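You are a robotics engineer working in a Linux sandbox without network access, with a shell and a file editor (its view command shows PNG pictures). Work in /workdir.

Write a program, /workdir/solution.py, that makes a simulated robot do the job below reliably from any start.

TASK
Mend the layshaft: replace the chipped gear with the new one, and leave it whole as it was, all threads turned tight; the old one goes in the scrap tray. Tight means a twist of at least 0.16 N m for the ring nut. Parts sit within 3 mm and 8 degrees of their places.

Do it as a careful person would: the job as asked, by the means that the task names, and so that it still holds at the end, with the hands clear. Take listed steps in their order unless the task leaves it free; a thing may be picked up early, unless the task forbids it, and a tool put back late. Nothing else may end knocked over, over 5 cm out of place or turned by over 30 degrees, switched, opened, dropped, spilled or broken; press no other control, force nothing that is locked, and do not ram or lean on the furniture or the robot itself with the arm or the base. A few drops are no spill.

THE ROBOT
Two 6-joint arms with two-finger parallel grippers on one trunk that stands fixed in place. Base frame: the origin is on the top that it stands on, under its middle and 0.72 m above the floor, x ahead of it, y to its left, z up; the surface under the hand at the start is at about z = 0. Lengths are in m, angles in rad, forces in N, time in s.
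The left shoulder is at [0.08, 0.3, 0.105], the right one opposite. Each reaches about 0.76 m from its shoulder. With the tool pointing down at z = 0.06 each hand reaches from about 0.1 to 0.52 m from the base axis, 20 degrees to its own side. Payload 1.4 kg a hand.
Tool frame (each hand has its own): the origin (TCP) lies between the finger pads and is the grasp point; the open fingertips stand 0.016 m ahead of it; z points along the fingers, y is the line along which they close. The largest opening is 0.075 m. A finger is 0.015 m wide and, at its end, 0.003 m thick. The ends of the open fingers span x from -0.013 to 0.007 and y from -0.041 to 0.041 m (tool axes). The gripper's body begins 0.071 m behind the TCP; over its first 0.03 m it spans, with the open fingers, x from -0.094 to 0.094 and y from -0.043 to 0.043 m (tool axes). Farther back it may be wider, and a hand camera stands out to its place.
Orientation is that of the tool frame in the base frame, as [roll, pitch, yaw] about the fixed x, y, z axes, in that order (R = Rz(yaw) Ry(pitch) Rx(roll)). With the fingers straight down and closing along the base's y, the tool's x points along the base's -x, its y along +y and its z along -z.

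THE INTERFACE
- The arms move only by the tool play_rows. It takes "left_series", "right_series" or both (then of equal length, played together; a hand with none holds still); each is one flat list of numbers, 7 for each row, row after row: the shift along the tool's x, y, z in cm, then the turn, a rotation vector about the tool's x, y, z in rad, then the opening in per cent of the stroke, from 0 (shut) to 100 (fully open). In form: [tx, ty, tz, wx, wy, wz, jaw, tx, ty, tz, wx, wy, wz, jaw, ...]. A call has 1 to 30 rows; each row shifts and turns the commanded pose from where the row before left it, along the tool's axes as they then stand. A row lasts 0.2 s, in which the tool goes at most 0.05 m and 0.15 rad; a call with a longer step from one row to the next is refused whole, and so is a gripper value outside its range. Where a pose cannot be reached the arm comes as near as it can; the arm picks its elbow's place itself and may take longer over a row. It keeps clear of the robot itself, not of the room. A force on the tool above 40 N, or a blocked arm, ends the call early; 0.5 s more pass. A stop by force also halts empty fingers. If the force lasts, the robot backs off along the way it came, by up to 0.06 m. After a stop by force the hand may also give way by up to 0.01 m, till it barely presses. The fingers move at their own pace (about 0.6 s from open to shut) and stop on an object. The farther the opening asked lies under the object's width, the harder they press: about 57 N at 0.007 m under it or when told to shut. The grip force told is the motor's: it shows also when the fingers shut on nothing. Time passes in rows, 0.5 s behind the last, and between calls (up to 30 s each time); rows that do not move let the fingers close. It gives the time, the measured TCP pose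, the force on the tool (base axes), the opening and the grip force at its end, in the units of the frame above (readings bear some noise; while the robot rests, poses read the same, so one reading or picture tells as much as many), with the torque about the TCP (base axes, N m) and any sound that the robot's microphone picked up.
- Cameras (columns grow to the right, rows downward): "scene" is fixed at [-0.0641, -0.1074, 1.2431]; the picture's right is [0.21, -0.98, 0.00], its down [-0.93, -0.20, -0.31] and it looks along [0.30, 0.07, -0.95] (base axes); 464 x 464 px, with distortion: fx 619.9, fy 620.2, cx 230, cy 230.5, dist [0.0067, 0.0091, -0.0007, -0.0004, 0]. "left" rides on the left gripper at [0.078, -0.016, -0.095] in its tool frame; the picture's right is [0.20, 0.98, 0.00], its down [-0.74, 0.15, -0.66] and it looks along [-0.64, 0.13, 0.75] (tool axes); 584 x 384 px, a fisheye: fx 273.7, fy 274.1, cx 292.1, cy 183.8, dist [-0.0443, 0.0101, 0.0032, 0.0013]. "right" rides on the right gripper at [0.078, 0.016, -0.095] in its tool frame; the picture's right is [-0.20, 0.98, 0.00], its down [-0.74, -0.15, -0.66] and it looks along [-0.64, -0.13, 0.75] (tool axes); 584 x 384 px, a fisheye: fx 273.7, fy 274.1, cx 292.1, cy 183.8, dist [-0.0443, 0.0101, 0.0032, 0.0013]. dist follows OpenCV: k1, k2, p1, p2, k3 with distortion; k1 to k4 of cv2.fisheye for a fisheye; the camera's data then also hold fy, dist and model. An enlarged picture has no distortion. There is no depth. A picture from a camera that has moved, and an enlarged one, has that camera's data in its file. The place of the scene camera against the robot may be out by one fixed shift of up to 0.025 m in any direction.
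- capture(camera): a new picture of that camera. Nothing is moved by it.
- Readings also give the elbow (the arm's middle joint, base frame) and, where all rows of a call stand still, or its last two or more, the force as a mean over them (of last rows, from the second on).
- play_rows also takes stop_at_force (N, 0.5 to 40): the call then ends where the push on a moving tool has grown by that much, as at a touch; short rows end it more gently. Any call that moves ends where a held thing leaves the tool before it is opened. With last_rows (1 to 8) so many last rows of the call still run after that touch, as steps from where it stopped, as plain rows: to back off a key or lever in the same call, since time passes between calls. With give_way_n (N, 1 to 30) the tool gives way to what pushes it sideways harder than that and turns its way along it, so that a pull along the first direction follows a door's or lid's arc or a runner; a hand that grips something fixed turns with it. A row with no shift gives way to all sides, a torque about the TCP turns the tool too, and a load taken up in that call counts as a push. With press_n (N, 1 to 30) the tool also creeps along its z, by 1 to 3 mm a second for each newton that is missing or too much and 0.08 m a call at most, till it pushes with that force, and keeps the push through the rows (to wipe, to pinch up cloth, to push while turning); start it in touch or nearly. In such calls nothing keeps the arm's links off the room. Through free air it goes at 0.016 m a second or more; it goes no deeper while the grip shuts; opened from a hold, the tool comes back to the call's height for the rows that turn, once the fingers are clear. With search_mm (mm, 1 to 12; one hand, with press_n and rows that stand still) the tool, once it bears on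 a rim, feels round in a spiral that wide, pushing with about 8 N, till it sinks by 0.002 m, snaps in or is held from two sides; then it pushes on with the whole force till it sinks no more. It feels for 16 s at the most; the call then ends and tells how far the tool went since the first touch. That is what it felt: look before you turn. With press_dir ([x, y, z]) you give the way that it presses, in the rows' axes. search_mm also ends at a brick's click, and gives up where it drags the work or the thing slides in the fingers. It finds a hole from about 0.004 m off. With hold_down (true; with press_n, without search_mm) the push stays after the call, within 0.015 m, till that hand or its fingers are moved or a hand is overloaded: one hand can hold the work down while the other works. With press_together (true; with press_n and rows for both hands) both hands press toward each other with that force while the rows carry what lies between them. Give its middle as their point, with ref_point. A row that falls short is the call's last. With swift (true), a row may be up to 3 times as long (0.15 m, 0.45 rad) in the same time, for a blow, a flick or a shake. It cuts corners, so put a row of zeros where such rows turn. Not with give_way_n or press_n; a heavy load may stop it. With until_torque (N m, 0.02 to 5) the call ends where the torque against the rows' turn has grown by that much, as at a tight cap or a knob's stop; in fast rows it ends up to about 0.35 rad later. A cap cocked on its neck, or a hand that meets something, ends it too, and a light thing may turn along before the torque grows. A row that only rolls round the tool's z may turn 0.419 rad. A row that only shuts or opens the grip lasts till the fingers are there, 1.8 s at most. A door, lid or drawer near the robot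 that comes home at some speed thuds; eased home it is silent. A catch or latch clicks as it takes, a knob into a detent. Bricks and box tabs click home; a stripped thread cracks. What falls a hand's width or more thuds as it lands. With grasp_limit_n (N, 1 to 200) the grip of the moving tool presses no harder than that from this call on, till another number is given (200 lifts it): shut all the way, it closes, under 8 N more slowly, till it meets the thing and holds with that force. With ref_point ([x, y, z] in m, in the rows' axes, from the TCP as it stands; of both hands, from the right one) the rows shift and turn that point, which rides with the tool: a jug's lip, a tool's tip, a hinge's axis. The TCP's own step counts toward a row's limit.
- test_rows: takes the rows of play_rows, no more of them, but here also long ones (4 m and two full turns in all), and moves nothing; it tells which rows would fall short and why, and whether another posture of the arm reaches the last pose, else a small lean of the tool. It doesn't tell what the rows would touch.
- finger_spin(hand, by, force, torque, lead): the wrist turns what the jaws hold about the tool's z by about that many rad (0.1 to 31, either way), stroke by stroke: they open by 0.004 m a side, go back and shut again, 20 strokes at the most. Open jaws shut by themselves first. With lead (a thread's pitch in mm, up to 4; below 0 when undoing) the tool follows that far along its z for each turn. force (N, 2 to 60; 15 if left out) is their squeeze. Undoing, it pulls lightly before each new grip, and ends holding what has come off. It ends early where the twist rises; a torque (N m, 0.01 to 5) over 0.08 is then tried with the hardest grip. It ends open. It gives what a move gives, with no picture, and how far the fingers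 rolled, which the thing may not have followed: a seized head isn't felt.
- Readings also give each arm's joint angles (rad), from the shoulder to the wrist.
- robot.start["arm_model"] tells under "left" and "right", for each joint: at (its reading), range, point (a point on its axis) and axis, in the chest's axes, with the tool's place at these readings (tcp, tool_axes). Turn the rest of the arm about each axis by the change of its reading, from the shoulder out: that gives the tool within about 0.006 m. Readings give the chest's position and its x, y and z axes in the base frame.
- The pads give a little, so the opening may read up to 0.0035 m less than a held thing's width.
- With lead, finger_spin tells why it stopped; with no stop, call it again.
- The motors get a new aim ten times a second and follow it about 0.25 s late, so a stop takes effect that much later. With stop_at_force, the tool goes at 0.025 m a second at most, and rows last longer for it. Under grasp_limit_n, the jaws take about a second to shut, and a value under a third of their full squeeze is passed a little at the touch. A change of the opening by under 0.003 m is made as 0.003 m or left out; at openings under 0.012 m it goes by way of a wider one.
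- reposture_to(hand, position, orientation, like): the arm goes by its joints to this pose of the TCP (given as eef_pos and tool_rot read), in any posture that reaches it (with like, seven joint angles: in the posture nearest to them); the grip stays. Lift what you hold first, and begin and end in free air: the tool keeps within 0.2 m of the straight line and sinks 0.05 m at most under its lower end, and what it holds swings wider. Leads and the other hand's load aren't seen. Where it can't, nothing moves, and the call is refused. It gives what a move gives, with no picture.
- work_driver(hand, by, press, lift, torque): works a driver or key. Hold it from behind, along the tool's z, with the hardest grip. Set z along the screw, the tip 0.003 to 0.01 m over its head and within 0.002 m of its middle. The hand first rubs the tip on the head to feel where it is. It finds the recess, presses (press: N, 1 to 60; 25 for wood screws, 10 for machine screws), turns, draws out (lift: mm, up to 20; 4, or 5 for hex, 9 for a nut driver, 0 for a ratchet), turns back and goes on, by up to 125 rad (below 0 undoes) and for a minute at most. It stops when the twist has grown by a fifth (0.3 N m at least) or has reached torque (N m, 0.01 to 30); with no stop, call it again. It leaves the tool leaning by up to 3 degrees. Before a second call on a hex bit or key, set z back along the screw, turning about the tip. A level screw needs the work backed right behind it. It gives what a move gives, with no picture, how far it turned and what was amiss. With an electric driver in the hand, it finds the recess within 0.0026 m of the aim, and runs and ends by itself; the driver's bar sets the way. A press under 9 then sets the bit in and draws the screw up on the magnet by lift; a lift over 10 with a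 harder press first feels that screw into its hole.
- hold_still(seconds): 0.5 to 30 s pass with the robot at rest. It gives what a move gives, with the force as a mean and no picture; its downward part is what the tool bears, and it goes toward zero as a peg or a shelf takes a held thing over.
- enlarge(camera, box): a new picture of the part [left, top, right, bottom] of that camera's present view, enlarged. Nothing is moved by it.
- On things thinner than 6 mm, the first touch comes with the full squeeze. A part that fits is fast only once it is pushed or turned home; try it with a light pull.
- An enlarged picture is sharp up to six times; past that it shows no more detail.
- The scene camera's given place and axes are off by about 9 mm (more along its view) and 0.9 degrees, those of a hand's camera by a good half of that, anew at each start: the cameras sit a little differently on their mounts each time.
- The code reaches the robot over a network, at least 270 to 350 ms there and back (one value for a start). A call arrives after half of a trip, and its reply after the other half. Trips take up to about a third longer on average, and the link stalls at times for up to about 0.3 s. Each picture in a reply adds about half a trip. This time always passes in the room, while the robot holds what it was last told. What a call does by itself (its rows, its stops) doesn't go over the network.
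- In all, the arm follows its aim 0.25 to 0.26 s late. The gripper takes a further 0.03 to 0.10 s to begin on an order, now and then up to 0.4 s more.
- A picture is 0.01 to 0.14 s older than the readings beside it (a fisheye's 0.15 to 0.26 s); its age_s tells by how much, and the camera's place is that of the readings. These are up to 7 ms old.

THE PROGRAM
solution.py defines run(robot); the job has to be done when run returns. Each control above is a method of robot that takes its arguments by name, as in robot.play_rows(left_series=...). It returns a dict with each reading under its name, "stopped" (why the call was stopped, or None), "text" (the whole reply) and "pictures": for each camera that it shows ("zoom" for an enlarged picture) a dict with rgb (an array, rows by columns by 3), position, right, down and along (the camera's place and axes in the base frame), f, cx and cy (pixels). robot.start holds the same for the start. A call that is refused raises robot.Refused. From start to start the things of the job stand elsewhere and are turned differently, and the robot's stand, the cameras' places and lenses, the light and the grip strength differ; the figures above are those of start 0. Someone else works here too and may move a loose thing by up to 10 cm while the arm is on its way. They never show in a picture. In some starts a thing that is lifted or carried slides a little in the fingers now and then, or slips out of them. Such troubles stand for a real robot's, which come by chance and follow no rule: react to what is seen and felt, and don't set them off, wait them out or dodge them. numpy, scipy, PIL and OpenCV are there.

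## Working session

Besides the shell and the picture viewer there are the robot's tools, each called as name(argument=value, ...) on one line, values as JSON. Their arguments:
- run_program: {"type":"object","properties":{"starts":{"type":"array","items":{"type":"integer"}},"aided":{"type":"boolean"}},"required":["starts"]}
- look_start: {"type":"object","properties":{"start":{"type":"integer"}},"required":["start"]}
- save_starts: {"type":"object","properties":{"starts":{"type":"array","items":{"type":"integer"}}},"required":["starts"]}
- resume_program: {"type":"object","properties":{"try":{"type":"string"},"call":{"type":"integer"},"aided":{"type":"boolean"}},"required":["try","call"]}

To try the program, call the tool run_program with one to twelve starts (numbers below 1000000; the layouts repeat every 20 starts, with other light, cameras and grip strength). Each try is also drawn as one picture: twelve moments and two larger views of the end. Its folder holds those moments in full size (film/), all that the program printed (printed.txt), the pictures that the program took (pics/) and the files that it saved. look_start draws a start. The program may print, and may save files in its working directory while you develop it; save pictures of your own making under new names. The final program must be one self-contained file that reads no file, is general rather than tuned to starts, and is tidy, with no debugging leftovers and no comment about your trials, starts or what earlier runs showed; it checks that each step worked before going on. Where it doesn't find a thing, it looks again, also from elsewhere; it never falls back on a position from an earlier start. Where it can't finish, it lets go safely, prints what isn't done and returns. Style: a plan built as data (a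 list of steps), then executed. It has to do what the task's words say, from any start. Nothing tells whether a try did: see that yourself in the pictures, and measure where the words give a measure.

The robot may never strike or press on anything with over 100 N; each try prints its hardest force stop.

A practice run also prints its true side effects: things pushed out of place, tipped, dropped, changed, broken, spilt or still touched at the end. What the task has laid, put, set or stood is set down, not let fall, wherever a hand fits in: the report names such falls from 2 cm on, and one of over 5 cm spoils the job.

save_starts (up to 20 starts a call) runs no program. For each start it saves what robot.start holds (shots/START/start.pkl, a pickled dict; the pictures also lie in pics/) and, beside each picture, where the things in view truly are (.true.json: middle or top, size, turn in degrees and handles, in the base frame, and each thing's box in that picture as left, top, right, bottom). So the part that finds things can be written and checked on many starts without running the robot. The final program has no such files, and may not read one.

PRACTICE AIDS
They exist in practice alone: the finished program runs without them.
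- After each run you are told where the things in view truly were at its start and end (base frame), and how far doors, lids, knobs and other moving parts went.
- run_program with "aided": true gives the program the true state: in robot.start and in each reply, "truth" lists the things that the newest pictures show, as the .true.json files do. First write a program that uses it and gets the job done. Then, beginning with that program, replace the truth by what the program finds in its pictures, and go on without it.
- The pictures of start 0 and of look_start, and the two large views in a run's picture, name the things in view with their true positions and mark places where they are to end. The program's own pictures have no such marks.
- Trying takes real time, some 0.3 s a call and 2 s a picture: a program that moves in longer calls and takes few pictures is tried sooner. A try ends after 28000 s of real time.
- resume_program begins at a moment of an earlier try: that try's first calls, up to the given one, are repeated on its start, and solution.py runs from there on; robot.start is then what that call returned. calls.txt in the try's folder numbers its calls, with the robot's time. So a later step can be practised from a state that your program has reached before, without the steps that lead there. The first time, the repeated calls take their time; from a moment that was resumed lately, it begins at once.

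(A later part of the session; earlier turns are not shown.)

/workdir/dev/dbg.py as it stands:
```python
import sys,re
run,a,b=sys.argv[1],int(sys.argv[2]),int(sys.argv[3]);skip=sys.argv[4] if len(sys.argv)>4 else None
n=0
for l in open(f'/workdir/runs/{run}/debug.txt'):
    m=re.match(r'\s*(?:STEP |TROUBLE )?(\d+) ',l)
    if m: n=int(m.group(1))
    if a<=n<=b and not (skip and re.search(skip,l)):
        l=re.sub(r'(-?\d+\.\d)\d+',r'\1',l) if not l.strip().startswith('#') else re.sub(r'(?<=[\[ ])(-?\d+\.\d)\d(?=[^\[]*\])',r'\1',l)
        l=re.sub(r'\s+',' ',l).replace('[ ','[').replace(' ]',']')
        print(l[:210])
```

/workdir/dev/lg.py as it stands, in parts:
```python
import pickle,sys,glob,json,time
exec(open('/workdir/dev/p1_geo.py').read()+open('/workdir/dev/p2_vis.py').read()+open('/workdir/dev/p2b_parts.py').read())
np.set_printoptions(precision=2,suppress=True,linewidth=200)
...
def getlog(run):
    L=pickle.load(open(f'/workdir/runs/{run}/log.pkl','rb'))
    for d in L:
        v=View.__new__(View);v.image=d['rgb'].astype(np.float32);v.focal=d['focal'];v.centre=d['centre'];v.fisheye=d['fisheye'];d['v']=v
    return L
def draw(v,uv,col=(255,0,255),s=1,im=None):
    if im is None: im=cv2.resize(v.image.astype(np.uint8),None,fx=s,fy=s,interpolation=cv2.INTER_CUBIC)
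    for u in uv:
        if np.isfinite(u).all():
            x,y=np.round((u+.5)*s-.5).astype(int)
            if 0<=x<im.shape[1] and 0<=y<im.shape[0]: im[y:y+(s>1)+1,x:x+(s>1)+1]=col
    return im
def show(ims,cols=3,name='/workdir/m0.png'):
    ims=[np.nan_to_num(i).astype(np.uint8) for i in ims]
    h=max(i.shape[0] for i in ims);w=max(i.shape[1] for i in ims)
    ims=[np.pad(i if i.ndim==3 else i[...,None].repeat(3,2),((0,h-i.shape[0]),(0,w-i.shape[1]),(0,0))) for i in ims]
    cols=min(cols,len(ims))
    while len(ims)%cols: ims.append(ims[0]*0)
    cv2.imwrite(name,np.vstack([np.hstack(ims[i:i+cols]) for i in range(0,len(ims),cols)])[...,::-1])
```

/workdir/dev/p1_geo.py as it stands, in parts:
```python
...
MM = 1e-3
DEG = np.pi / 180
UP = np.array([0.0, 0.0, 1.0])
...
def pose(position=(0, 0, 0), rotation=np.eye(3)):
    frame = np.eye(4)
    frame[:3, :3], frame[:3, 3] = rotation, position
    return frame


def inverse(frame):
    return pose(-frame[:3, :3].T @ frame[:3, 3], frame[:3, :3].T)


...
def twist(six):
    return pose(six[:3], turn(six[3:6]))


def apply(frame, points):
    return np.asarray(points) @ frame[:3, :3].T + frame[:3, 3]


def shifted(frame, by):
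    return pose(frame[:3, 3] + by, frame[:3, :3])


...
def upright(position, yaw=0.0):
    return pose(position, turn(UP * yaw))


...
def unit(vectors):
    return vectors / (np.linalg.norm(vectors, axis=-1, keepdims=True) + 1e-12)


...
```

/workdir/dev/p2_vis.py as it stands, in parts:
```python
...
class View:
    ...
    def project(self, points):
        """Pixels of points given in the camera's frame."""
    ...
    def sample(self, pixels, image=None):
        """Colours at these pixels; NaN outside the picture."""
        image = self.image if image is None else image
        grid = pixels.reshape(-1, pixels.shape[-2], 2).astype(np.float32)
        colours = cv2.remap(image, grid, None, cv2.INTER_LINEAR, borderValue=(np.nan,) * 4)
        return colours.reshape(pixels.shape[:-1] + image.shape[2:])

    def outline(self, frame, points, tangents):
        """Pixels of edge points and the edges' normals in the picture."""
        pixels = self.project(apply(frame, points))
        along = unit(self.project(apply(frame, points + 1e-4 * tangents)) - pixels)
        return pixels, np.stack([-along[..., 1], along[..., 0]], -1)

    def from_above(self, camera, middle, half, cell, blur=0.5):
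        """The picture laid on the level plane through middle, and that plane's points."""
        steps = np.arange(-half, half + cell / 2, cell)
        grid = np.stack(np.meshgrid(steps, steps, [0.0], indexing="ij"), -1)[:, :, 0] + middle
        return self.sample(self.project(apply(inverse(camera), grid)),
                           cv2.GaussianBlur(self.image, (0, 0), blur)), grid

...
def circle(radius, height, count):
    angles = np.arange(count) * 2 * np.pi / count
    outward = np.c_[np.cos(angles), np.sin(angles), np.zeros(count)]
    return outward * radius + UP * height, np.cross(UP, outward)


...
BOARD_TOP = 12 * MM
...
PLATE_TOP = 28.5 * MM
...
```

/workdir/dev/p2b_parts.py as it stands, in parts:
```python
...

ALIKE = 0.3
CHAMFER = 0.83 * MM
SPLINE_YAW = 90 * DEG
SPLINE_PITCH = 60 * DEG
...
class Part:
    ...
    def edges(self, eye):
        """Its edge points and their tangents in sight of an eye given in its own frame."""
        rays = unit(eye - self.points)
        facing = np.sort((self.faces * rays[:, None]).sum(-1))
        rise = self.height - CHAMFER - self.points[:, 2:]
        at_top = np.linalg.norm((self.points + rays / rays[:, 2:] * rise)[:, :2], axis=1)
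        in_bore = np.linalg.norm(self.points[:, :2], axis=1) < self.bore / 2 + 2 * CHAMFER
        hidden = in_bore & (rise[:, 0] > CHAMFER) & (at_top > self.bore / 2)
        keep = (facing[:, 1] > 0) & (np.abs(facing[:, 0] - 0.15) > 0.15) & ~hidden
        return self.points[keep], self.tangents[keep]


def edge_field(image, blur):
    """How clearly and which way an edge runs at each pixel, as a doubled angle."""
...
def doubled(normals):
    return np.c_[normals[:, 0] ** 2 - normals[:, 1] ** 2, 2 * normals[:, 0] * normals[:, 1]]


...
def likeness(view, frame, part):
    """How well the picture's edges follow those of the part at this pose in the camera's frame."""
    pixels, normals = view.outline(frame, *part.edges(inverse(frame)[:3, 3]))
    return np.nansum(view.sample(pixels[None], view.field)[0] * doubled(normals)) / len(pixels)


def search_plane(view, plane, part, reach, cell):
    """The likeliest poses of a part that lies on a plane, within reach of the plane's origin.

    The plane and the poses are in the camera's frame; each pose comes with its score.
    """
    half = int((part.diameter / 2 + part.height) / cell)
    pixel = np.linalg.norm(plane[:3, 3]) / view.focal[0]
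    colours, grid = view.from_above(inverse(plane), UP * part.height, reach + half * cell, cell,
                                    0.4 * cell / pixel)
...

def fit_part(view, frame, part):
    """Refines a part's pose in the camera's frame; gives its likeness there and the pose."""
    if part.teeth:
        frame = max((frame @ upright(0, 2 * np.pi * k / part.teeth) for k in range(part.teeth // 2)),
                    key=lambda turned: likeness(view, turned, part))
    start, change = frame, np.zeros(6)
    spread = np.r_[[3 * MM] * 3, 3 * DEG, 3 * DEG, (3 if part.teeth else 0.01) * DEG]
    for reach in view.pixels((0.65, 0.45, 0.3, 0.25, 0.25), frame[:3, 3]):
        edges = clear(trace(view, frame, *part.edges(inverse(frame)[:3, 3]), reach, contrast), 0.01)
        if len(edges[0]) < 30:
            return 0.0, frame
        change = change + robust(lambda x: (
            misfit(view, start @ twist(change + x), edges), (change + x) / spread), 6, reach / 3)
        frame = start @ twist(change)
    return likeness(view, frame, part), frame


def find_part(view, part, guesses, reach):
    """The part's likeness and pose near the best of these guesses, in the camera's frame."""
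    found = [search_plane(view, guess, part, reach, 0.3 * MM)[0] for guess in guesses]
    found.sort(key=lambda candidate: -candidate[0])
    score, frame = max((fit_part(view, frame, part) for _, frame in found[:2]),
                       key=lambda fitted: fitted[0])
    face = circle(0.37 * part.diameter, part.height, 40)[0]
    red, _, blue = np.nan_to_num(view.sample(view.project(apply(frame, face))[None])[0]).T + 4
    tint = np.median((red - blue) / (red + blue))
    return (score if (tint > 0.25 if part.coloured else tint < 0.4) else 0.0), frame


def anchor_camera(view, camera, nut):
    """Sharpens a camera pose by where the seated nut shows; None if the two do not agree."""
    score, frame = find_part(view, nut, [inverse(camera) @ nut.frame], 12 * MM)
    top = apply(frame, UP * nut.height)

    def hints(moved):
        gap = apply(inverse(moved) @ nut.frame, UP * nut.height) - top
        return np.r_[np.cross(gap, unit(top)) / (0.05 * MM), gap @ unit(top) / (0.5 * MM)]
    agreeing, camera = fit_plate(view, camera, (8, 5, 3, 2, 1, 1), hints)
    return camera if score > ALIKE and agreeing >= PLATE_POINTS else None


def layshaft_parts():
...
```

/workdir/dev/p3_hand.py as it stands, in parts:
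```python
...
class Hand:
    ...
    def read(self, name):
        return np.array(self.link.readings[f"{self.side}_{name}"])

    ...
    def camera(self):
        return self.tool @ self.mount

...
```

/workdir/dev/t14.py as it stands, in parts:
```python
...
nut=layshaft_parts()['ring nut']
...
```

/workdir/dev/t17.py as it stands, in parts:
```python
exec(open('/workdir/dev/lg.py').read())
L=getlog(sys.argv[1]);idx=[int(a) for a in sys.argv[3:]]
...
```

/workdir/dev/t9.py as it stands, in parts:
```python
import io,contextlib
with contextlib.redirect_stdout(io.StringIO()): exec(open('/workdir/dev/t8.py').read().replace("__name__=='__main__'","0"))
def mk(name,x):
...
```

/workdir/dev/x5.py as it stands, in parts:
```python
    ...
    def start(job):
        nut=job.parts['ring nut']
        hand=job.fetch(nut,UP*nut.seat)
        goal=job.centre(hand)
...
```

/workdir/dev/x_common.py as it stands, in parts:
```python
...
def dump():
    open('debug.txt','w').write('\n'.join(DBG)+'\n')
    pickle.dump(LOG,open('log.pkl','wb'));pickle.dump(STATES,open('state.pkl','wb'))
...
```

View /workdir/m0.png

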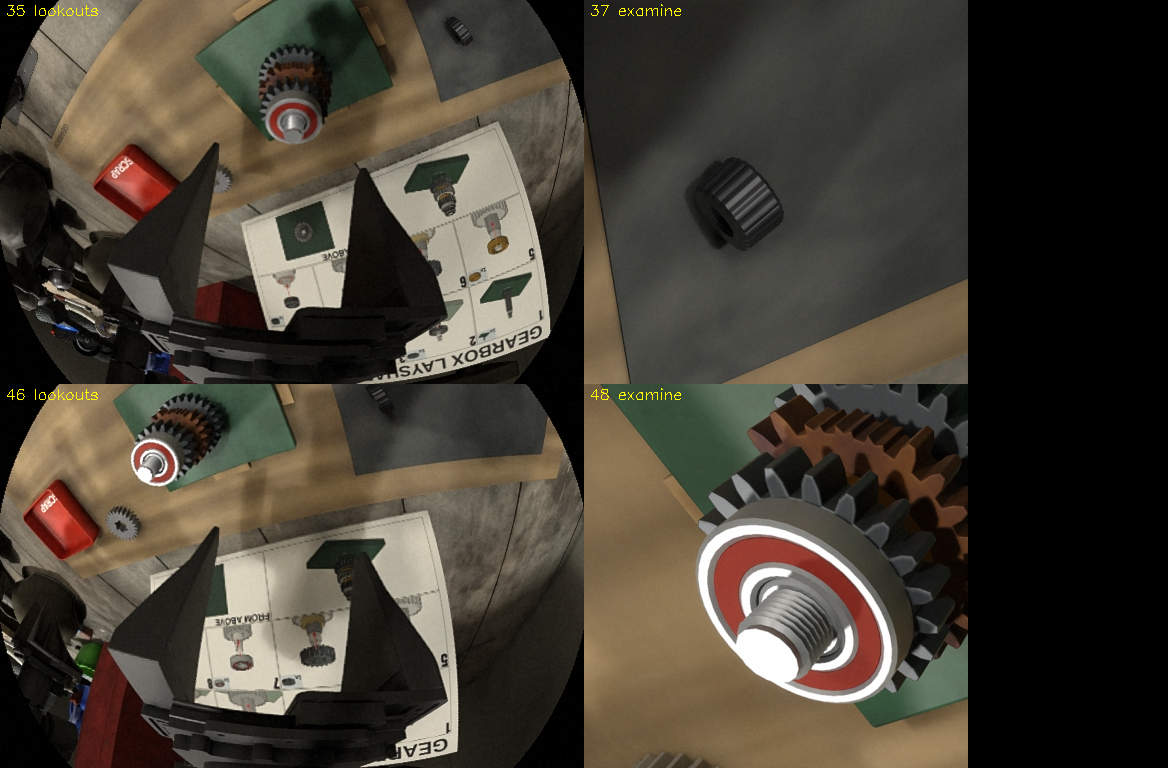

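```bash
cd /workdir; python3 dev/dbg.py 020_start1 214 246 'plate' | cut -c1-150; grep -m3 -h "calib" runs/020_start10/debug.txt; python3 - <<'E'
import pickle,numpy as np
s=pickle.load(open('/workdir/shots/0/start.pkl','rb'));print(np.array(s['arm_model']['left']['range']).round(2))
import json,glob
for k in range(20):
    t=json.load(open(glob.glob(f'/workdir/shots/{k}/**/*scene.true.json',recursive=True)[0]))
    t=t if isinstance(t,list) else t.get('things',t)
    d={q['name']:q for q in t}
    if k==0: print([(q['name'],q.get('size')) for q in t])
    print(k,[(n[:6],np.round(d[n].get('centre',d[n].get('top',[0,0]))[:2],2).tolist()) for n in d if any(w in n for w in('splined','tray','new','mat'))])
E
```

```text
 215 lookouts/travel r p [60.4 -204.0 148.4] yaw 10 ln 9 q4 1.2 lag [-0.3 0.1 1.5 -0.2 0.5 -0.1] F [-4.6 -0.5 -3.3] Mz 0.0 w 74.7 0.1 
 #49 tray None true [(array([-71., -153.]), -88.0)] 
 217 lookouts/travel r p [-31.8 -192.0 149.2] yaw 17 ln 8 q4 1.3 lag [1.7 0.1 0.7 -0.1 0.0 0.1] F [4.4 0.1 2.6] Mz 0.0 w 74.7 0.1 
 #50 tray (array([-69.5, -155.2]), 92) true [(array([-71., -153.]), -88.0)] 
 219 fetch/travel r p [1.3 2.2 140.7] yaw 47 ln 6 q4 1.3 lag [-1.1 -1.9 -2.7 -0.2 0. 0.0] F [-5.2 -4.3 -4.8] Mz -0.0 w 74.7 0.1 
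 #52 chipped gear 0.58 [0.3 0.1 67.4] tilt [-0.1 -0.1] yaw 150.0 in tool [10.3 -1.2 88.5] true [0. 0. 68.] -90.0 0 
 222 descend/settle r p [0.7 0.9 139.9] yaw 47 ln 6 q4 1.3 lag [-0.5 -0.7 0.6 0.2 -0.0 0.1] F [4.4 4.1 2.3] Mz 0.0 w 65.1 0.0 
 223 fetch/descend r p [-0.4 -1.4 86.6] yaw 47 ln 5 q4 1.1 lag [0.5 1.4 0.3 0.5 -0.3 0.2] F [3.7 4.5 1.5] Mz -0.0 w 65.1 0.1 
 224 descend/feel r p [-1.1 -2.8 70.2] yaw 47 ln 5 q4 1.0 lag [1.2 2.9 0.7 0.5 -0.2 0.1] F [2.8 3. 2.3] Mz -0.0 w 65.1 0.2 
 225 fetch/settle r p [0.4 -0.3 71.0] yaw 48 ln 6 q4 1.0 lag [-0.2 0.5 0. -0.1 -0.0 -0.3] F [-1.7 -1.7 -2.4] Mz -0.0 w 65.1 0.0 
 226 scrap/fetch/set_jaw r p [0.4 0.1 71.2] yaw 48 ln 6 q4 1.0 lag [-0.2 0.2 -0.2 -0.3 -0.2 -0.1] F [-2.3 -1.1 0.3] Mz -0.0 w 50.3 32.6 
 227 slide/feel r p [1. 0.6 142.1] yaw 48 ln 6 q4 1.3 lag [-0.7 -0.2 -0.2 -0.6 0.0 -0.2] F [-5.1 -5.7 -5.] Mz -0.0 w 50.3 32.6 
 #53 chipped gear 0.71 [0.1 -0.3 138.5] tilt [-0.3 -0.3] yaw -90.2 in tool [1.6 -0.0 19.4] true [0. 0. 139.] -90.0 0 
 229 lookouts/travel r p [-49.0 -145.2 149.7] yaw 31 ln 8 q4 1.3 lag [-2.2 0.8 0.2 0.5 -0.1 -0.0] F [3.2 1.5 1.8] Mz 0.0 w 50.3 32.8 
 #54 tray (array([-70.5, -156.4]), 93) true [(array([-71., -153.]), -88.0)] 
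TROUBLE 230 the right hand cannot be raised there 
STEP 230 let_go cpu 30 t 466.3 
STEP 230 lay_by cpu 30 t 466.3 
TROUBLE 230 there is no free place to lay it down 
STEP 230 lay_by cpu 30 t 466.3 
TROUBLE 230 there is no free place to lay it down 
STEP 230 lay_by cpu 30 t 466.3 
TROUBLE 230 there is no free place to lay it down 
 232 let_go/feel r p [-51.3 -147.5 17.0] yaw 31 ln 8 q4 0.7 lag [1.9 2.3 -0.0 0.1 0.0 -0.1] F [-4. -1.9 -1.3] Mz -0.0 w 50.3 32.9 stopped in row 17 (r
 233 let_go/feel r p [-51.0 -147.8 17.0] yaw 31 ln 8 q4 0.7 lag [1.7 2.7 -0.0 0.1 0.0 -0.0] F [-3.2 -1.8 1.4] Mz -0.0 w 50.3 32.8 stopped in row 3 (ri
STEP 233 release cpu 31 t 479.8 
 234 attempt/release/set_jaw r p [-51.3 -147.7 16.7] yaw 31 ln 7 q4 0.7 lag [1.9 2.6 0.1 0.2 -0.2 -0.0] F [-3.5 -1.6 2.4] Mz 0.0 w 61.1 0.1 
 235 attempt/release r p [-50.7 -147.4 46.0] yaw 31 ln 8 q4 0.9 lag [1.3 2.3 0.9 0.1 -0.0 -0.0] F [0.5 0.6 -2.7] Mz -0.0 w 61.1 0.1 
 236 attempt/release/set_jaw r p [-50.1 -147.1 46.4] yaw 31 ln 8 q4 0.9 lag [0.8 1.9 0.4 0.0 0.0 -0.0] F [-1.1 -0.4 -1.8] Mz 0.0 w 75.1 0.0 
 #55 chipped gear 0.72 [-50.2 -149.4 13.9] tilt [-0.1 0.3] yaw 12.5 in tool [5.4 -1.7 48.1] true [-53. -147. 16.] -108.0 0 
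 238 attempt/let_go/set_jaw r p [-50.1 -147.1 46.4] yaw 31 ln 8 q4 0.9 lag [0.8 1.9 0.4 0.0 0.0 -0.0] F [-0.6 -0.7 -2.4] Mz -0.0 w 75.1 0.2 
 239 attempt/let_go r p [-51.1 -147.6 136.2] yaw 31 ln 8 q4 1.2 lag [0.9 0.5 1.7 0. -0. 0.] F [-2.2 -0.8 -1.8] Mz 0.0 w 75.1 0.2 
 240 attempt/let_go/set_jaw r p [-51.1 -147.6 136.2] yaw 31 ln 8 q4 1.2 lag [0.9 0.5 1.7 0. -0. 0.] F [-0.9 -1.1 -1.8] Mz 0.0 w 75.1 0.0 
STEP 240 scrap chipped gear cpu 32 t 490.9 
 241 lookouts/travel r p [-50.6 -145.0 151.6] yaw 31 ln 8 q4 1.3 lag [-0.3 0.1 -1.6 0.4 -0.0 0.] F [-2.5 -1.5 -3.] Mz 0.0 w 75.1 0.1 
 #56 tray (array([-70.9, -157.6]), 92) true [(array([-70., -154.]), -89.0)] 
STEP 242 mount new gear cpu 32 t 491.9 
 243 lookouts/travel r p [-0.7 -121.4 151.1] yaw 30 ln 8 q4 1.2 lag [0.8 1.4 -1.1 -0.1 0.2 -0.1] F [-4. -1.3 -2.7] Mz 0.0 w 75.1 0.0 
 #58 new gear 0.92 [96.9 -150.3 9.4] tilt [-0.1 0.2] yaw 100.7 in tool [-49.0 -73.6 166.4] true [93. -149. 12.] 161.0 0 
 246 fetch/travel r p [97.7 -147.7 43.4] yaw -3 ln 6 q4 0.9 lag [-0.4 -2.5 -0.3 -0.1 -0.1 0.0] F [-1.3 0.6 3.1] Mz -0.0 w 75.1 0.1 
 #59 new gear 0.82 [96.0 -146.3 10.7] tilt [-0.1 0.6] yaw -139.3 in tool [5.0 1.2 48.4] true [93. -149. 12.] 161.0 0 
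    calib 0.65 [ 0.46  0.03  0.43  1.06  2.09 -0.94] [-0.12 -0.2   0.06] [-316.59  -45.88    0.04]
    calib 0.67 [-0.3  -0.51  2.03  3.53 -1.11  3.09] [ 0.82  0.04 -0.18] [-301.61  -49.52    0.02]
[[-2.58  3.02]
 [-1.54  2.06]
 [ 0.    0.  ]
 [ 0.03  3.05]
 [-1.54  1.54]
 [ 0.03  3.11]
 [-2.06  2.06]]
[('large gear', [0.057, 0.057, 0.012]), ('new gear', [0.051, 0.051, 0.012]), ('small gear', [0.043, 0.043, 0.012]), ('bronze spacer', [0.03, 0.03, 0.01]), ('shaft bearing', [0.035, 0.035, 0.011]), ('ring nut', [0.028, 0.028, 0.011]), ('chipped gear', [0.051, 0.051, 0.012]), ('scrap tray', [0.116, 0.096]), ('scrap tray', [0.13, 0.11, 0.028]), ('gearbox board', [0.8, 0.29, 0.019]), ('splined shaft', [0.14, 0.12, 0.114]), ('mudguard', [0.232, 0.242, 0.137]), ('leaflet', [0.42, 0.193, 0.265]), ('old engine', [0.566, 0.553, 0.263]), ('polish pot', [0.042, 0.063, 0.03])]
0 [('new ge', [0.43, -0.06]), ('scrap ', [0.28, -0.1]), ('spline', [0.32, 0.05])]
1 [('new ge', [0.41, -0.2]), ('scrap ', [0.25, -0.2]), ('spline', [0.32, -0.05])]
2 [('new ge', [0.44, -0.12]), ('scrap ', [0.34, -0.24]), ('spline', [0.32, 0.05])]
3 [('new ge', [0.32, -0.08]), ('scrap ', [0.34, -0.24]), ('spline', [0.32, 0.05])]
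4 [('new ge', [0.37, -0.1]), ('scrap ', [0.34, -0.24]), ('spline', [0.32, 0.05])]
5 [('new ge', [0.44, -0.1]), ('scrap ', [0.34, -0.34]), ('spline', [0.32, -0.05])]
6 [('new ge', [0.37, -0.12]), ('scrap ', [0.34, -0.24]), ('spline', [0.32, 0.05])]
7 [('new ge', [0.44, 0.02]), ('scrap ', [0.39, -0.19]), ('spline', [0.32, 0.05])]
8 [('new ge', [0.31, -0.19]), ('scrap ', [0.29, -0.34]), ('spline', [0.27, -0.05])]
9 [('new ge', [0.4, -0.12]), ('scrap ', [0.34, -0.24]), ('spline', [0.32, 0.05])]
10 [('new ge', [0.42, -0.1]), ('scrap ', [0.34, -0.24]), ('spline', [0.32, 0.05])]
11 [('new ge', [0.4, -0.07]), ('scrap ', [0.34, -0.24]), ('spline', [0.32, 0.05])]
12 [('new ge', [0.39, -0.07]), ('scrap ', [0.34, -0.24]), ('spline', [0.32, 0.05])]
13 [('new ge', [0.36, -0.1]), ('scrap ', [0.29, -0.24]), ('spline', [0.27, 0.05])]
14 [('new ge', [0.32, -0.07]), ('scrap ', [0.34, -0.24]), ('spline', [0.32, 0.05])]
15 [('new ge', [0.42, -0.1]), ('scrap ', [0.39, -0.25]), ('spline', [0.32, 0.0])]
16 [('new ge', [0.41, -0.07]), ('scrap ', [0.34, -0.24]), ('spline', [0.32, 0.05])]
17 [('new ge', [0.42, -0.1]), ('scrap ', [0.34, -0.24]), ('spline', [0.32, 0.05])]
18 [('new ge', [0.32, -0.1]), ('scrap ', [0.34, -0.24]), ('spline', [0.32, 0.05])]
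19 [('new ge', [0.34, -0.16]), ('scrap ', [0.34, -0.29]), ('spline', [0.32, 0.0])]
```

```bash
cd /workdir; cat > dev/t18.py <<'E'
exec(open('/workdir/dev/lg.py').read())
NM={'bearing':'shaft bearing','spacer':'bronze spacer'}
P=layshaft_parts()
def find_lumps(view,camera,near,part,mode=0):
    cell=1.5*MM
    colours,grid=view.from_above(camera,[*near[:2],25*MM],0.24,cell,0.6)
    field=edge_field(colours,0.9)
    s=part.diameter/cell
    blur=lambda a,k:cv2.GaussianBlur(a,(0,0),k*s)
    busy=blur(np.linalg.norm(field,axis=-1),0.35)-np.linalg.norm(blur(field,0.35),axis=-1)
    if mode: busy=busy-blur(busy,0.8)
    peaks=np.argwhere((busy==cv2.dilate(busy,np.ones((int(s),int(s)))))&(busy>0.02))
    peaks=sorted(map(tuple,peaks),key=lambda p:-busy[p])
    return [(busy[p],grid[p]) for p in peaks],busy,colours
def hidden(p,eye):
    pts=p+np.outer(np.linspace(0,0.105,12),(eye-p)/(eye-p)[2])
    return np.linalg.norm(pts[:,:2],axis=1).min()<32*MM
if __name__=='__main__':
  R={0:[],1:[]}
  for run in sorted(glob.glob('/workdir/runs/020_*')+glob.glob('/workdir/runs/017_*')):
    run=run.split('/')[-1];L=getlog(run);O=None
    for d in L:
        sh=[t for t in d['truth'] or [] if t['name']=='splined shaft']
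        if sh: O=np.array(sh[0]['centre'][:2]);break
    for i,d in enumerate(L):
        if d['tag']!='lookouts': continue
        tips=apply(d['cam']@inverse(d['mount']),UP*.016)
        loose={n:np.r_[np.array(t['centre'][:2])-O,t['centre'][2]] for n in P for t in d['truth'] if t['name']==NM.get(n,n) and t['centre'][2]<.04}
        for n,c in loose.items():
            uv=d['v'].project(apply(inverse(d['cam']),c))
            if not(25<uv[1]<140 and 70<uv[0]<510) or np.abs(c-tips)[:2].max()>.2 or hidden(c,d['cam'][:3,3]): continue
            for mode in(0,1):
                F,_,_=find_lumps(d['v'],d['cam'],tips,P[n],mode)
                F=[(s,p) for s,p in F if p[0]<.17 and not hidden(p,d['cam'][:3,3]) and all(np.linalg.norm((p-o)[:2])>.028 for m,o in loose.items() if m!=n)]
                k=[j for j,(s,p) in enumerate(F) if np.linalg.norm((p-c)[:2])<.02]
                R[mode].append((run,i,n,k[0] if k else 99,F[k[0]][0] if k else 0,np.linalg.norm((F[k[0]][1]-c)[:2])*1e3 if k else 0))
  for mode in R:
    for n in P:
        r=np.array([x[3:] for x in R[mode] if x[2]==n])
        if len(r): print(mode,n,len(r),'rank',np.bincount(np.minimum(r[:,0],9).astype(int)),'score',np.percentile(r[:,1],[5,50]),'off',np.percentile(r[:,2],[50,95]))
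    print([x[:4] for x in R[mode] if x[3]>5][:12])
E
python3 dev/t18.py
```

```text
0 ring nut 34 rank [14 12  1  4  0  0  0  0  0  3] score [0.   0.57] off [ 8.38 18.45]
0 bearing 19 rank [19] score [0.68 0.71] off [4.59 7.28]
0 small gear 18 rank [13  4  1] score [0.49 0.54] off [ 5.75 11.22]
0 chipped gear 22 rank [14  2  1  0  0  0  0  0  0  5] score [0.   0.54] off [10.11 17.18]
0 new gear 54 rank [17 16  9  8  0  1  0  0  0  3] score [0.24 0.46] off [12.06 17.82]
[('017_start1', 72, 'ring nut', 99), ('017_start1', 76, 'ring nut', 99), ('017_start13', 49, 'new gear', 99), ('017_start15', 53, 'new gear', 99), ('017_start15', 126, 'ring nut', 99), ('017_start5', 81, 'chipped gear', 99), ('017_start8', 59, 'chipped gear', 99), ('020_start1', 56, 'chipped gear', 99), ('020_start15', 48, 'new gear', 99), ('020_start9', 170, 'chipped gear', 99), ('020_start9', 264, 'chipped gear', 99)]
1 ring nut 34 rank [11  7  6  4  1  1  0  0  0  4] score [0.   0.32] off [ 8.52 17.34]
1 bearing 19 rank [19] score [0.41 0.44] off [4.59 7.28]
1 small gear 18 rank [15  3] score [0.29 0.33] off [ 5.88 11.22]
1 chipped gear 22 rank [9 2 3 0 0 0 0 0 0 8] score [0.   0.27] off [11.37 19.52]
1 new gear 54 rank [16 15 17  5  0  0  0  0  0  1] score [0.21 0.25] off [13.04 18.94]
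[('017_start1', 72, 'ring nut', 99), ('017_start1', 76, 'ring nut', 99), ('017_start1', 79, 'chipped gear', 99), ('017_start15', 126, 'ring nut', 99), ('017_start5', 81, 'chipped gear', 99), ('017_start8', 59, 'chipped gear', 99), ('020_start1', 56, 'chipped gear', 99), ('020_start15', 48, 'new gear', 99), ('020_start2', 60, 'chipped gear', 99), ('020_start6', 55, 'chipped gear', 99), ('020_start9', 170, 'chipped gear', 99), ('020_start9', 264, 'chipped gear', 99)]
```

```bash
cd /workdir; cp dev/p2b_parts.py dev/old_p2b.py; cp dev/p4_job.py dev/old_p4b.py; cp dev/p3_hand.py dev/old_p3b.py; python3 - <<'E'
p='/workdir/dev/p2b_parts.py';s=open(p).read()
a=s.index('def search_plane');b=s.index('def fit_part')
s=s[:a]+'''def match_poses(view, camera, part, poses, reach, cell):
    """Slides each pose of a part over the picture, level and within reach.

    Gives the scores by pose and shift, the tooth phase that each score is for, and the shifts.
    """
    eye, middle = camera[:3, 3], apply(poses[0], UP * part.height)
    half = int((part.diameter / 2 + part.height) / cell)
    pixel = np.linalg.norm(eye - middle) / view.focal[0]
    colours, grid = view.from_above(camera, middle, reach + half * cell, cell, 0.4 * cell / pixel)
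    field, inner = edge_field(colours, 0.9), np.s_[half:-half, half:-half]
    phases = np.arange(0, 2 * np.pi / part.teeth, 3 * cell / part.diameter) if part.teeth else [0]

    def cast(points):
        return (points + (eye - points) * (middle - points)[:, 2:] / (eye - points)[:, 2:] - middle)[:, :2]

    def score(frame):
        points, tangents = part.edges(apply(inverse(frame), eye))
        if reach > part.diameter:
            points, tangents = (column[points[:, 2] > part.height / 2] for column in (points, tangents))
        flat, ahead = (cast(apply(frame, points + step * tangents)) for step in (0, 1e-4))
        cells = np.clip(np.round(flat / cell).astype(int), -half, half)
        kernel = np.zeros((2 * half + 1, 2 * half + 1, 2), np.float32)
        np.add.at(kernel, tuple(cells.T + half), doubled(unit(ahead - flat)) * [1, -1] / len(flat))
        return sum(cv2.filter2D(field[..., k], -1, kernel[..., k]) for k in (0, 1))[inner]

    scores = np.array([[score(frame @ upright(0, phase)) for phase in phases] for frame in poses])
    return scores.max(1), np.take(phases, scores.argmax(1)), grid[inner] - middle


def peaks(scores, spacing):
    """The indices of the local maxima, the highest first."""
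    found = np.argwhere(scores == cv2.dilate(scores, np.ones((int(spacing),) * 2)))
    return sorted(map(tuple, found), key=lambda index: -scores[index])


def spot_flat(view, camera, part, near):
    """Poses on the bench at which the part seems to lie flat, the likeliest first."""
    found = []
    for z in (0, BOARD_TOP, PLATE_TOP):
        frame = pose([*near[:2], z])
        (scores,), _, shifts = match_poses(view, camera, part, [frame], SEARCH_REACH, MM)
        found += [(scores[index], shifted(frame, shifts[index]))
                  for index in peaks(scores, part.diameter / MM)[:12]]
    return [frame for score, frame in sorted(found, key=lambda item: -item[0]) if score > 0.15]


def spot_lumps(view, camera, part, near):
    """Points at which edges of all directions crowd within the part's size, the likeliest first."""
    cell = 1.5 * MM
    colours, grid = view.from_above(camera, [*near[:2], PLATE_TOP], SEARCH_REACH, cell)
    field, size = edge_field(colours, 0.9), part.diameter / cell
    strength, direction = (cv2.GaussianBlur(values, (0, 0), 0.3 * size)
                           for values in (np.linalg.norm(field, axis=-1), field))
    crowding = strength - np.linalg.norm(direction, axis=-1)
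    return [grid[index] for index in peaks(crowding, size) if crowding[index] > 0.2]


def attitudes(part, middle, eye):
    """Poses of a part round this middle, with its top face turned every way that the eye can see."""
    toward = unit(eye - middle)
    facing = pose(middle, Rotation.align_vectors([toward], [UP])[0].as_matrix())
    return [facing @ upright(0, yaw) @ twist([0, 0, 0, slant, 0, 0]) @ pose(-UP * part.height / 2)
            for slant in np.array([0, 25, 42, 56, 70, 84]) * DEG
            for yaw in np.linspace(0, 2 * np.pi, 1 + int(24 * np.sin(slant)), endpoint=False)]


'''+s[b:]
a=s.index('def find_part');b=s.index('    face = circle(0.37')
s=s[:a]+'''def find_part(view, camera, part, guesses, reach, cell=0.3 * MM):
    """The part's likeness and pose near the best of these guesses."""
    scores, phases, shifts = match_poses(view, camera, part, guesses, reach, cell)
    fitted = []
    for k in np.argsort(-scores.max((1, 2)))[:3]:
        index = np.unravel_index(scores[k].argmax(), scores[k].shape)
        frame = shifted(guesses[k], shifts[index]) @ upright(0, phases[k][index])
        fitted.append(fit_part(view, inverse(camera) @ frame, part))
    score, frame = max(fitted, key=lambda item: item[0])
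'''+s[b:]
s=s.replace("    return (score if (tint > 0.25 if part.coloured else tint < 0.4) else 0.0), frame","    return (score if (tint > 0.25 if part.coloured else tint < 0.4) else 0.0), camera @ frame")
s=s.replace('''    score, frame = find_part(view, nut, [inverse(camera) @ nut.frame], 12 * MM)
    top = apply(frame, UP * nut.height)
''','''    score, frame = find_part(view, camera, nut, [nut.frame], 12 * MM)
    top = apply(inverse(camera) @ frame, UP * nut.height)
''')
s=s.replace("ALIKE = 0.3\n","ALIKE = 0.3\nSEARCH_REACH = 0.2\n")
s=s.replace("at_top = np.linalg.norm((self.points + rays / rays[:, 2:] * rise)[:, :2], axis=1)","at_top = np.linalg.norm((self.points + rays * rise / rays[:, 2:].clip(0.01))[:, :2], axis=1)")
open(p,'w').write(s)
E
cat > dev/t19.py <<'E'
exec(open('/workdir/dev/lg.py').read())
import warnings;warnings.simplefilter('ignore')
NM={'bearing':'shaft bearing','spacer':'bronze spacer'}
P=layshaft_parts();ims=[]
for run in ('020_start9','017_start1','017_start15'):
    L=getlog(run)
    for d in L:
        sh=[t for t in d['truth'] or [] if t['name']=='splined shaft']
        if sh: O=np.array(sh[0]['centre'][:2]);break
    n=0
    for i,d in enumerate(L):
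        if d['tag']!='examine': continue
        t=[t for t in d['truth'] if t['name']=='ring nut' and t['tilt']>20 and t['centre'][2]<.05]
        if not t: continue
        t=t[0];c=np.r_[np.array(t['centre'][:2])-O,t['centre'][2]];v=d['v'];uv=v.project(apply(inverse(d['cam']),c))
        if not((uv>90)&(uv<v.image.shape[0]-90)).all(): continue
        n+=1
        if n>5: break
        part=P['ring nut'];t0=time.time()
        s,f=find_part(v,d['cam'],part,attitudes(part,c+[.005,-.004,.003],d['cam'][:3,3]),16*MM,.5*MM)
        m=apply(f,UP*part.height/2)
        print(run,i,'%.2f'%s,'dist %.0f'%(np.linalg.norm(c-d['cam'][:3,3])*1e3),'err',(m-c)*1e3,'tilt %.0f az %.0f'%(np.arccos(f[2,2])/DEG,np.arctan2(f[1,2],f[0,2])/DEG),'true',t['tilt'],t['yaw'],'%.1fs'%(time.time()-t0))
        F=inverse(d['cam'])@f;px=v.project(apply(F,part.edges(inverse(F)[:3,3])[0]));im=draw(v,px);x,y=uv.astype(int)
        ims.append(np.pad(im,((130,130),(130,130),(0,0)))[y:y+260,x:x+260])
show(ims,5)
E
python3 dev/t19.py
```

```text
020_start9 37 0.34 dist 265 err [-2.59 -0.84  4.17] tilt 10 az -150 true 90 21.0 0.7s
020_start9 44 0.54 dist 365 err [-1.09 -7.79  1.84] tilt 93 az -65 true 90 21.0 0.6s
020_start9 45 0.52 dist 365 err [-1.21 -7.86  1.85] tilt 93 az -65 true 90 21.0 0.7s
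020_start9 57 0.33 dist 177 err [-7.16 -1.57  5.06] tilt 96 az -119 true 90 21.0 0.7s
020_start9 99 0.17 dist 173 err [  3.16 -13.16   4.59] tilt 87 az -108 true 90 21.0 0.6s
017_start15 64 0.29 dist 200 err [12.22  0.35  5.34] tilt 95 az 91 true 134 -121.0 0.6s
017_start15 74 0.47 dist 381 err [ 2.05 -0.94 -0.47] tilt 46 az 175 true 134 -121.0 0.6s
017_start15 78 0.53 dist 377 err [ 2.07 -1.14 -0.45] tilt 46 az 175 true 134 -121.0 0.6s
017_start15 89 0.30 dist 380 err [  1.59 -21.26   2.47] tilt 133 az 179 true 134 -121.0 0.6s
017_start15 95 0.30 dist 381 err [ 2.18 -3.4  -0.69] tilt 11 az -128 true 134 -121.0 0.6s
```

View /workdir/m0.png

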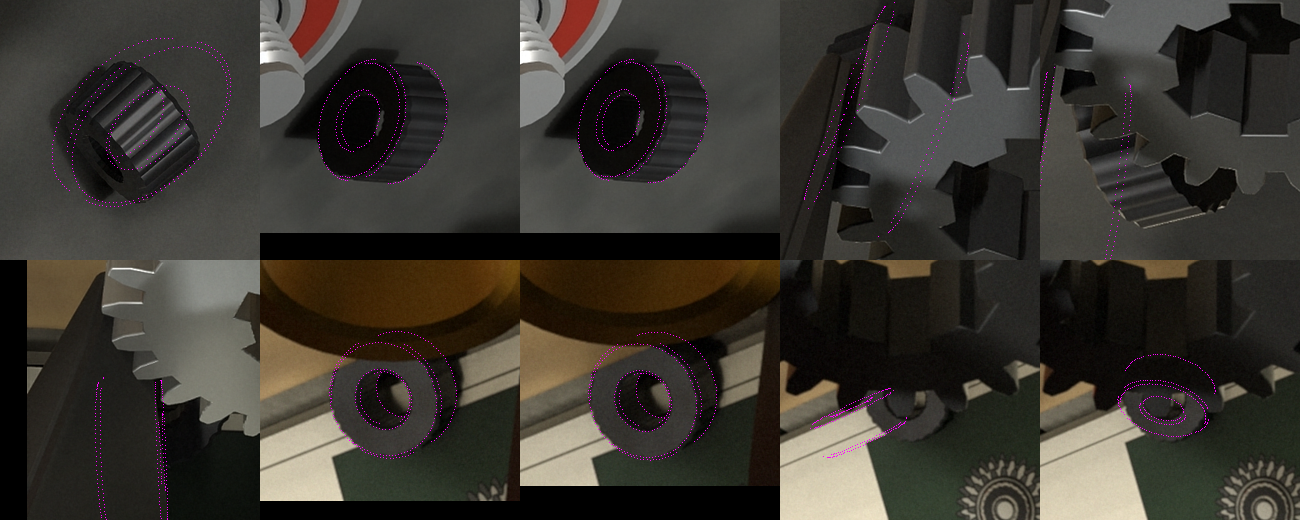

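```bash
cd /workdir; cat > dev/t20.py <<'E'
exec(open('/workdir/dev/lg.py').read())
import warnings;warnings.simplefilter('ignore')
NM={'bearing':'shaft bearing','spacer':'bronze spacer'}
P=layshaft_parts();R=[]
def like(v,f,part,mm,k=6):
    px=v.focal[0]*MM/np.linalg.norm(f[:3,3])
    if mm==0: return likeness(v,f,part)
    pixels,normals=v.outline(f,*part.edges(inverse(f)[:3,3]))
    return np.nansum(v.sample(pixels[None],edge_field(v.image,max(1.0,mm*px)))[0]*doubled(normals))/len(pixels)
for run in sorted(glob.glob('/workdir/runs/020_*')+glob.glob('/workdir/runs/017_*')):
    run=run.split('/')[-1];L=getlog(run)
    for d in L:
        sh=[t for t in d['truth'] or [] if t['name']=='splined shaft']
        if sh: O=np.array(sh[0]['centre'][:2]);break
    for i,d in enumerate(L):
        if d['tag']!='examine' or 'found' not in d or i%2 and d['part']=='ring nut': continue
        part=P[d['part']];s,f=d['found'];W=d['cam']@f
        t=[t for t in d['truth'] if t['name']==NM.get(part.name,part.name) and t['centre'][2]!=.063]
        m=apply(W,UP*part.height/2)
        ok=bool(t) and np.linalg.norm(m-np.r_[np.array(t[0]['centre'][:2])-O,t[0]['centre'][2]])<.011 and t[0]['tilt']<20
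        near=np.linalg.norm(f[:3,3])<.2
        R.append((run,i,part.name,ok,near,m,s,[like(d['v'],f,part,mm) for mm in(0,.2,.3,.45)]))
pickle.dump(R,open('/tmp/R.pkl','wb'))
for n in P:
  for near in(1,0):
    for ok in(1,0):
        r=np.array([x[-1] for x in R if x[2]==n and x[3]==ok and x[4]==near and (ok or x[6]>0)])
        if len(r): print(n,'near' if near else 'far','TRUE ' if ok else 'false',len(r),*[np.percentile(r,q,axis=0) for q in((0,5,50) if ok else (100,90,50))])
E
time python3 dev/t20.py
```

```text
ring nut near TRUE  70 [0.26 0.31 0.35 0.34] [0.38 0.48 0.52 0.49] [0.46 0.54 0.59 0.6 ]
ring nut near false 25 [0.57 0.6  0.61 0.63] [0.51 0.56 0.6  0.61] [0.36 0.43 0.44 0.42]
ring nut far TRUE  2 [0.7  0.68 0.76 0.78] [0.7  0.68 0.76 0.78] [0.74 0.71 0.78 0.8 ]
ring nut far false 79 [0.58 0.55 0.63 0.68] [0.44 0.4  0.42 0.47] [0.24 0.23 0.26 0.28]
bearing near TRUE  126 [0.6  0.59 0.57 0.51] [0.65 0.64 0.61 0.54] [0.81 0.81 0.75 0.67]
bearing far TRUE  1 [0.92 0.91 0.93 0.94] [0.92 0.91 0.93 0.94] [0.92 0.91 0.93 0.94]
small gear near TRUE  130 [0.55 0.54 0.51 0.41] [0.66 0.64 0.56 0.43] [0.75 0.73 0.66 0.56]
small gear near false 2 [0.63 0.63 0.58 0.47] [0.57 0.57 0.52 0.43] [0.33 0.33 0.31 0.26]
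small gear far TRUE  2 [0.85 0.84 0.85 0.82] [0.85 0.85 0.85 0.82] [0.91 0.91 0.9  0.87]
spacer near TRUE  120 [0.51 0.52 0.49 0.41] [0.53 0.53 0.51 0.45] [0.77 0.79 0.75 0.66]
spacer near false 4 [0.4  0.45 0.56 0.68] [0.39 0.45 0.56 0.68] [0.37 0.44 0.53 0.64]
spacer far false 6 [0.59 0.53 0.54 0.67] [0.59 0.52 0.53 0.63] [0.52 0.46 0.51 0.58]
chipped gear near TRUE  50 [0.52 0.52 0.5  0.45] [0.57 0.58 0.55 0.46] [0.69 0.67 0.61 0.52]
chipped gear near false 1 [0.56 0.56 0.52 0.45] [0.56 0.56 0.52 0.45] [0.56 0.56 0.52 0.45]
chipped gear far TRUE  2 [0.58 0.59 0.56 0.52] [0.58 0.59 0.56 0.52] [0.59 0.6  0.57 0.52]
new gear near TRUE  74 [0.62 0.62 0.57 0.48] [0.67 0.67 0.61 0.5 ] [0.78 0.77 0.71 0.63]
new gear far TRUE  15 [0.73 0.73 0.7  0.65] [0.84 0.85 0.82 0.77] [0.93 0.93 0.9  0.85]
real	1m54.717s
user	1m43.150s
sys	0m5.987s
```

```bash
cd /workdir; python3 - <<'E'
import pickle,numpy as np
np.set_printoptions(precision=2,suppress=True,linewidth=200)
R=pickle.load(open('/tmp/R.pkl','rb'))
for x in R:
    if not x[3] and x[6]>0 and x[-1][2]>.42: print(x[0],x[1],x[2],'near' if x[4] else 'far',(x[5]*1e3).round(),np.array(x[-1]))
E
grep -n "def match_poses\|def spot_flat\|def attitudes\|def find_part" dev/p2b_parts.py
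```

```text
017_start1 124 ring nut far [18. 16. 18.] [0.45 0.43 0.5  0.56]
017_start5 120 ring nut far [ 33. 113.  21.] [0.58 0.55 0.63 0.68]
017_start5 122 ring nut near [ 36. 111.  42.] [0.36 0.43 0.44 0.42]
017_start5 124 ring nut near [ -2.   2. 143.] [0.53 0.57 0.57 0.54]
017_start5 126 ring nut near [ -0.   0. 137.] [0.54 0.57 0.56 0.53]
017_start5 128 ring nut near [  0.  -0. 127.] [0.57 0.6  0.61 0.59]
017_start5 130 ring nut near [  0.   0. 127.] [0.43 0.5  0.55 0.59]
017_start5 132 ring nut near [  0.   0. 126.] [0.45 0.52 0.58 0.61]
017_start5 134 ring nut near [  0.   0. 124.] [0.47 0.55 0.6  0.63]
017_start5 136 ring nut near [  0.  -0. 124.] [0.45 0.51 0.58 0.59]
017_start5 138 ring nut near [  0.   0. 122.] [0.42 0.49 0.58 0.62]
017_start5 140 ring nut near [  0.  -0. 122.] [0.44 0.51 0.58 0.6 ]
017_start5 142 ring nut near [  0.  -0. 121.] [0.45 0.52 0.57 0.58]
017_start5 144 ring nut near [  0.   1. 119.] [0.48 0.55 0.61 0.63]
017_start5 146 ring nut near [  0.  -0. 119.] [0.47 0.55 0.61 0.59]
020_start10 41 small gear near [ 10. 242.  58.] [0.63 0.63 0.58 0.47]
020_start2 58 chipped gear near [  15. -290.   57.] [0.56 0.56 0.52 0.45]
020_start4 74 spacer far [ -5. 177.  39.] [0.42 0.41 0.54 0.67]
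020_start4 77 spacer far [ -3. 182.  36.] [0.57 0.51 0.51 0.55]
020_start4 103 spacer far [ -4. 186.  41.] [0.59 0.52 0.52 0.58]
020_start4 104 spacer near [ -8. 174.  42.] [0.4  0.45 0.52 0.56]
020_start4 130 spacer far [ -4. 186.  41.] [0.59 0.53 0.53 0.57]
020_start4 131 spacer near [  0. 174.  34.] [0.34 0.38 0.49 0.61]
020_start4 147 spacer far [ -5. 167.  40.] [0.48 0.41 0.47 0.59]
020_start4 148 spacer near [ -5. 172.  37.] [0.37 0.45 0.56 0.68]
020_start4 164 spacer far [ -2. 171.  35.] [0.46 0.4  0.45 0.58]
020_start4 165 spacer near [  1. 171.  30.] [0.37 0.43 0.54 0.67]
020_start9 48 ring nut far [ 20. -55.  31.] [0.47 0.43 0.47 0.5 ]
020_start9 126 ring nut far [69. 63. 40.] [0.4  0.37 0.42 0.43]
020_start9 132 ring nut far [ 17. -58.  28.] [0.44 0.39 0.42 0.46]
020_start9 192 ring nut far [22. 67. 41.] [0.45 0.41 0.45 0.49]
020_start9 204 ring nut far [ 16. -45.  45.] [0.47 0.44 0.47 0.51]
020_start9 214 ring nut far [27. 77. 32.] [0.42 0.4  0.42 0.44]
020_start9 224 ring nut far [ 24. -69.  19.] [0.45 0.4  0.43 0.49]
020_start9 228 ring nut far [ 86. -64.  31.] [0.41 0.39 0.42 0.4 ]
020_start9 300 ring nut far [ 17. -47.  44.] [0.47 0.44 0.47 0.52]
020_start9 314 ring nut far [70. 62. 39.] [0.48 0.47 0.51 0.51]
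90:def match_poses(view, camera, part, poses, reach, cell):
125:def spot_flat(view, camera, part, near):
147:def attitudes(part, middle, eye):
173:def find_part(view, camera, part, guesses, reach, cell=0.3 * MM):
```

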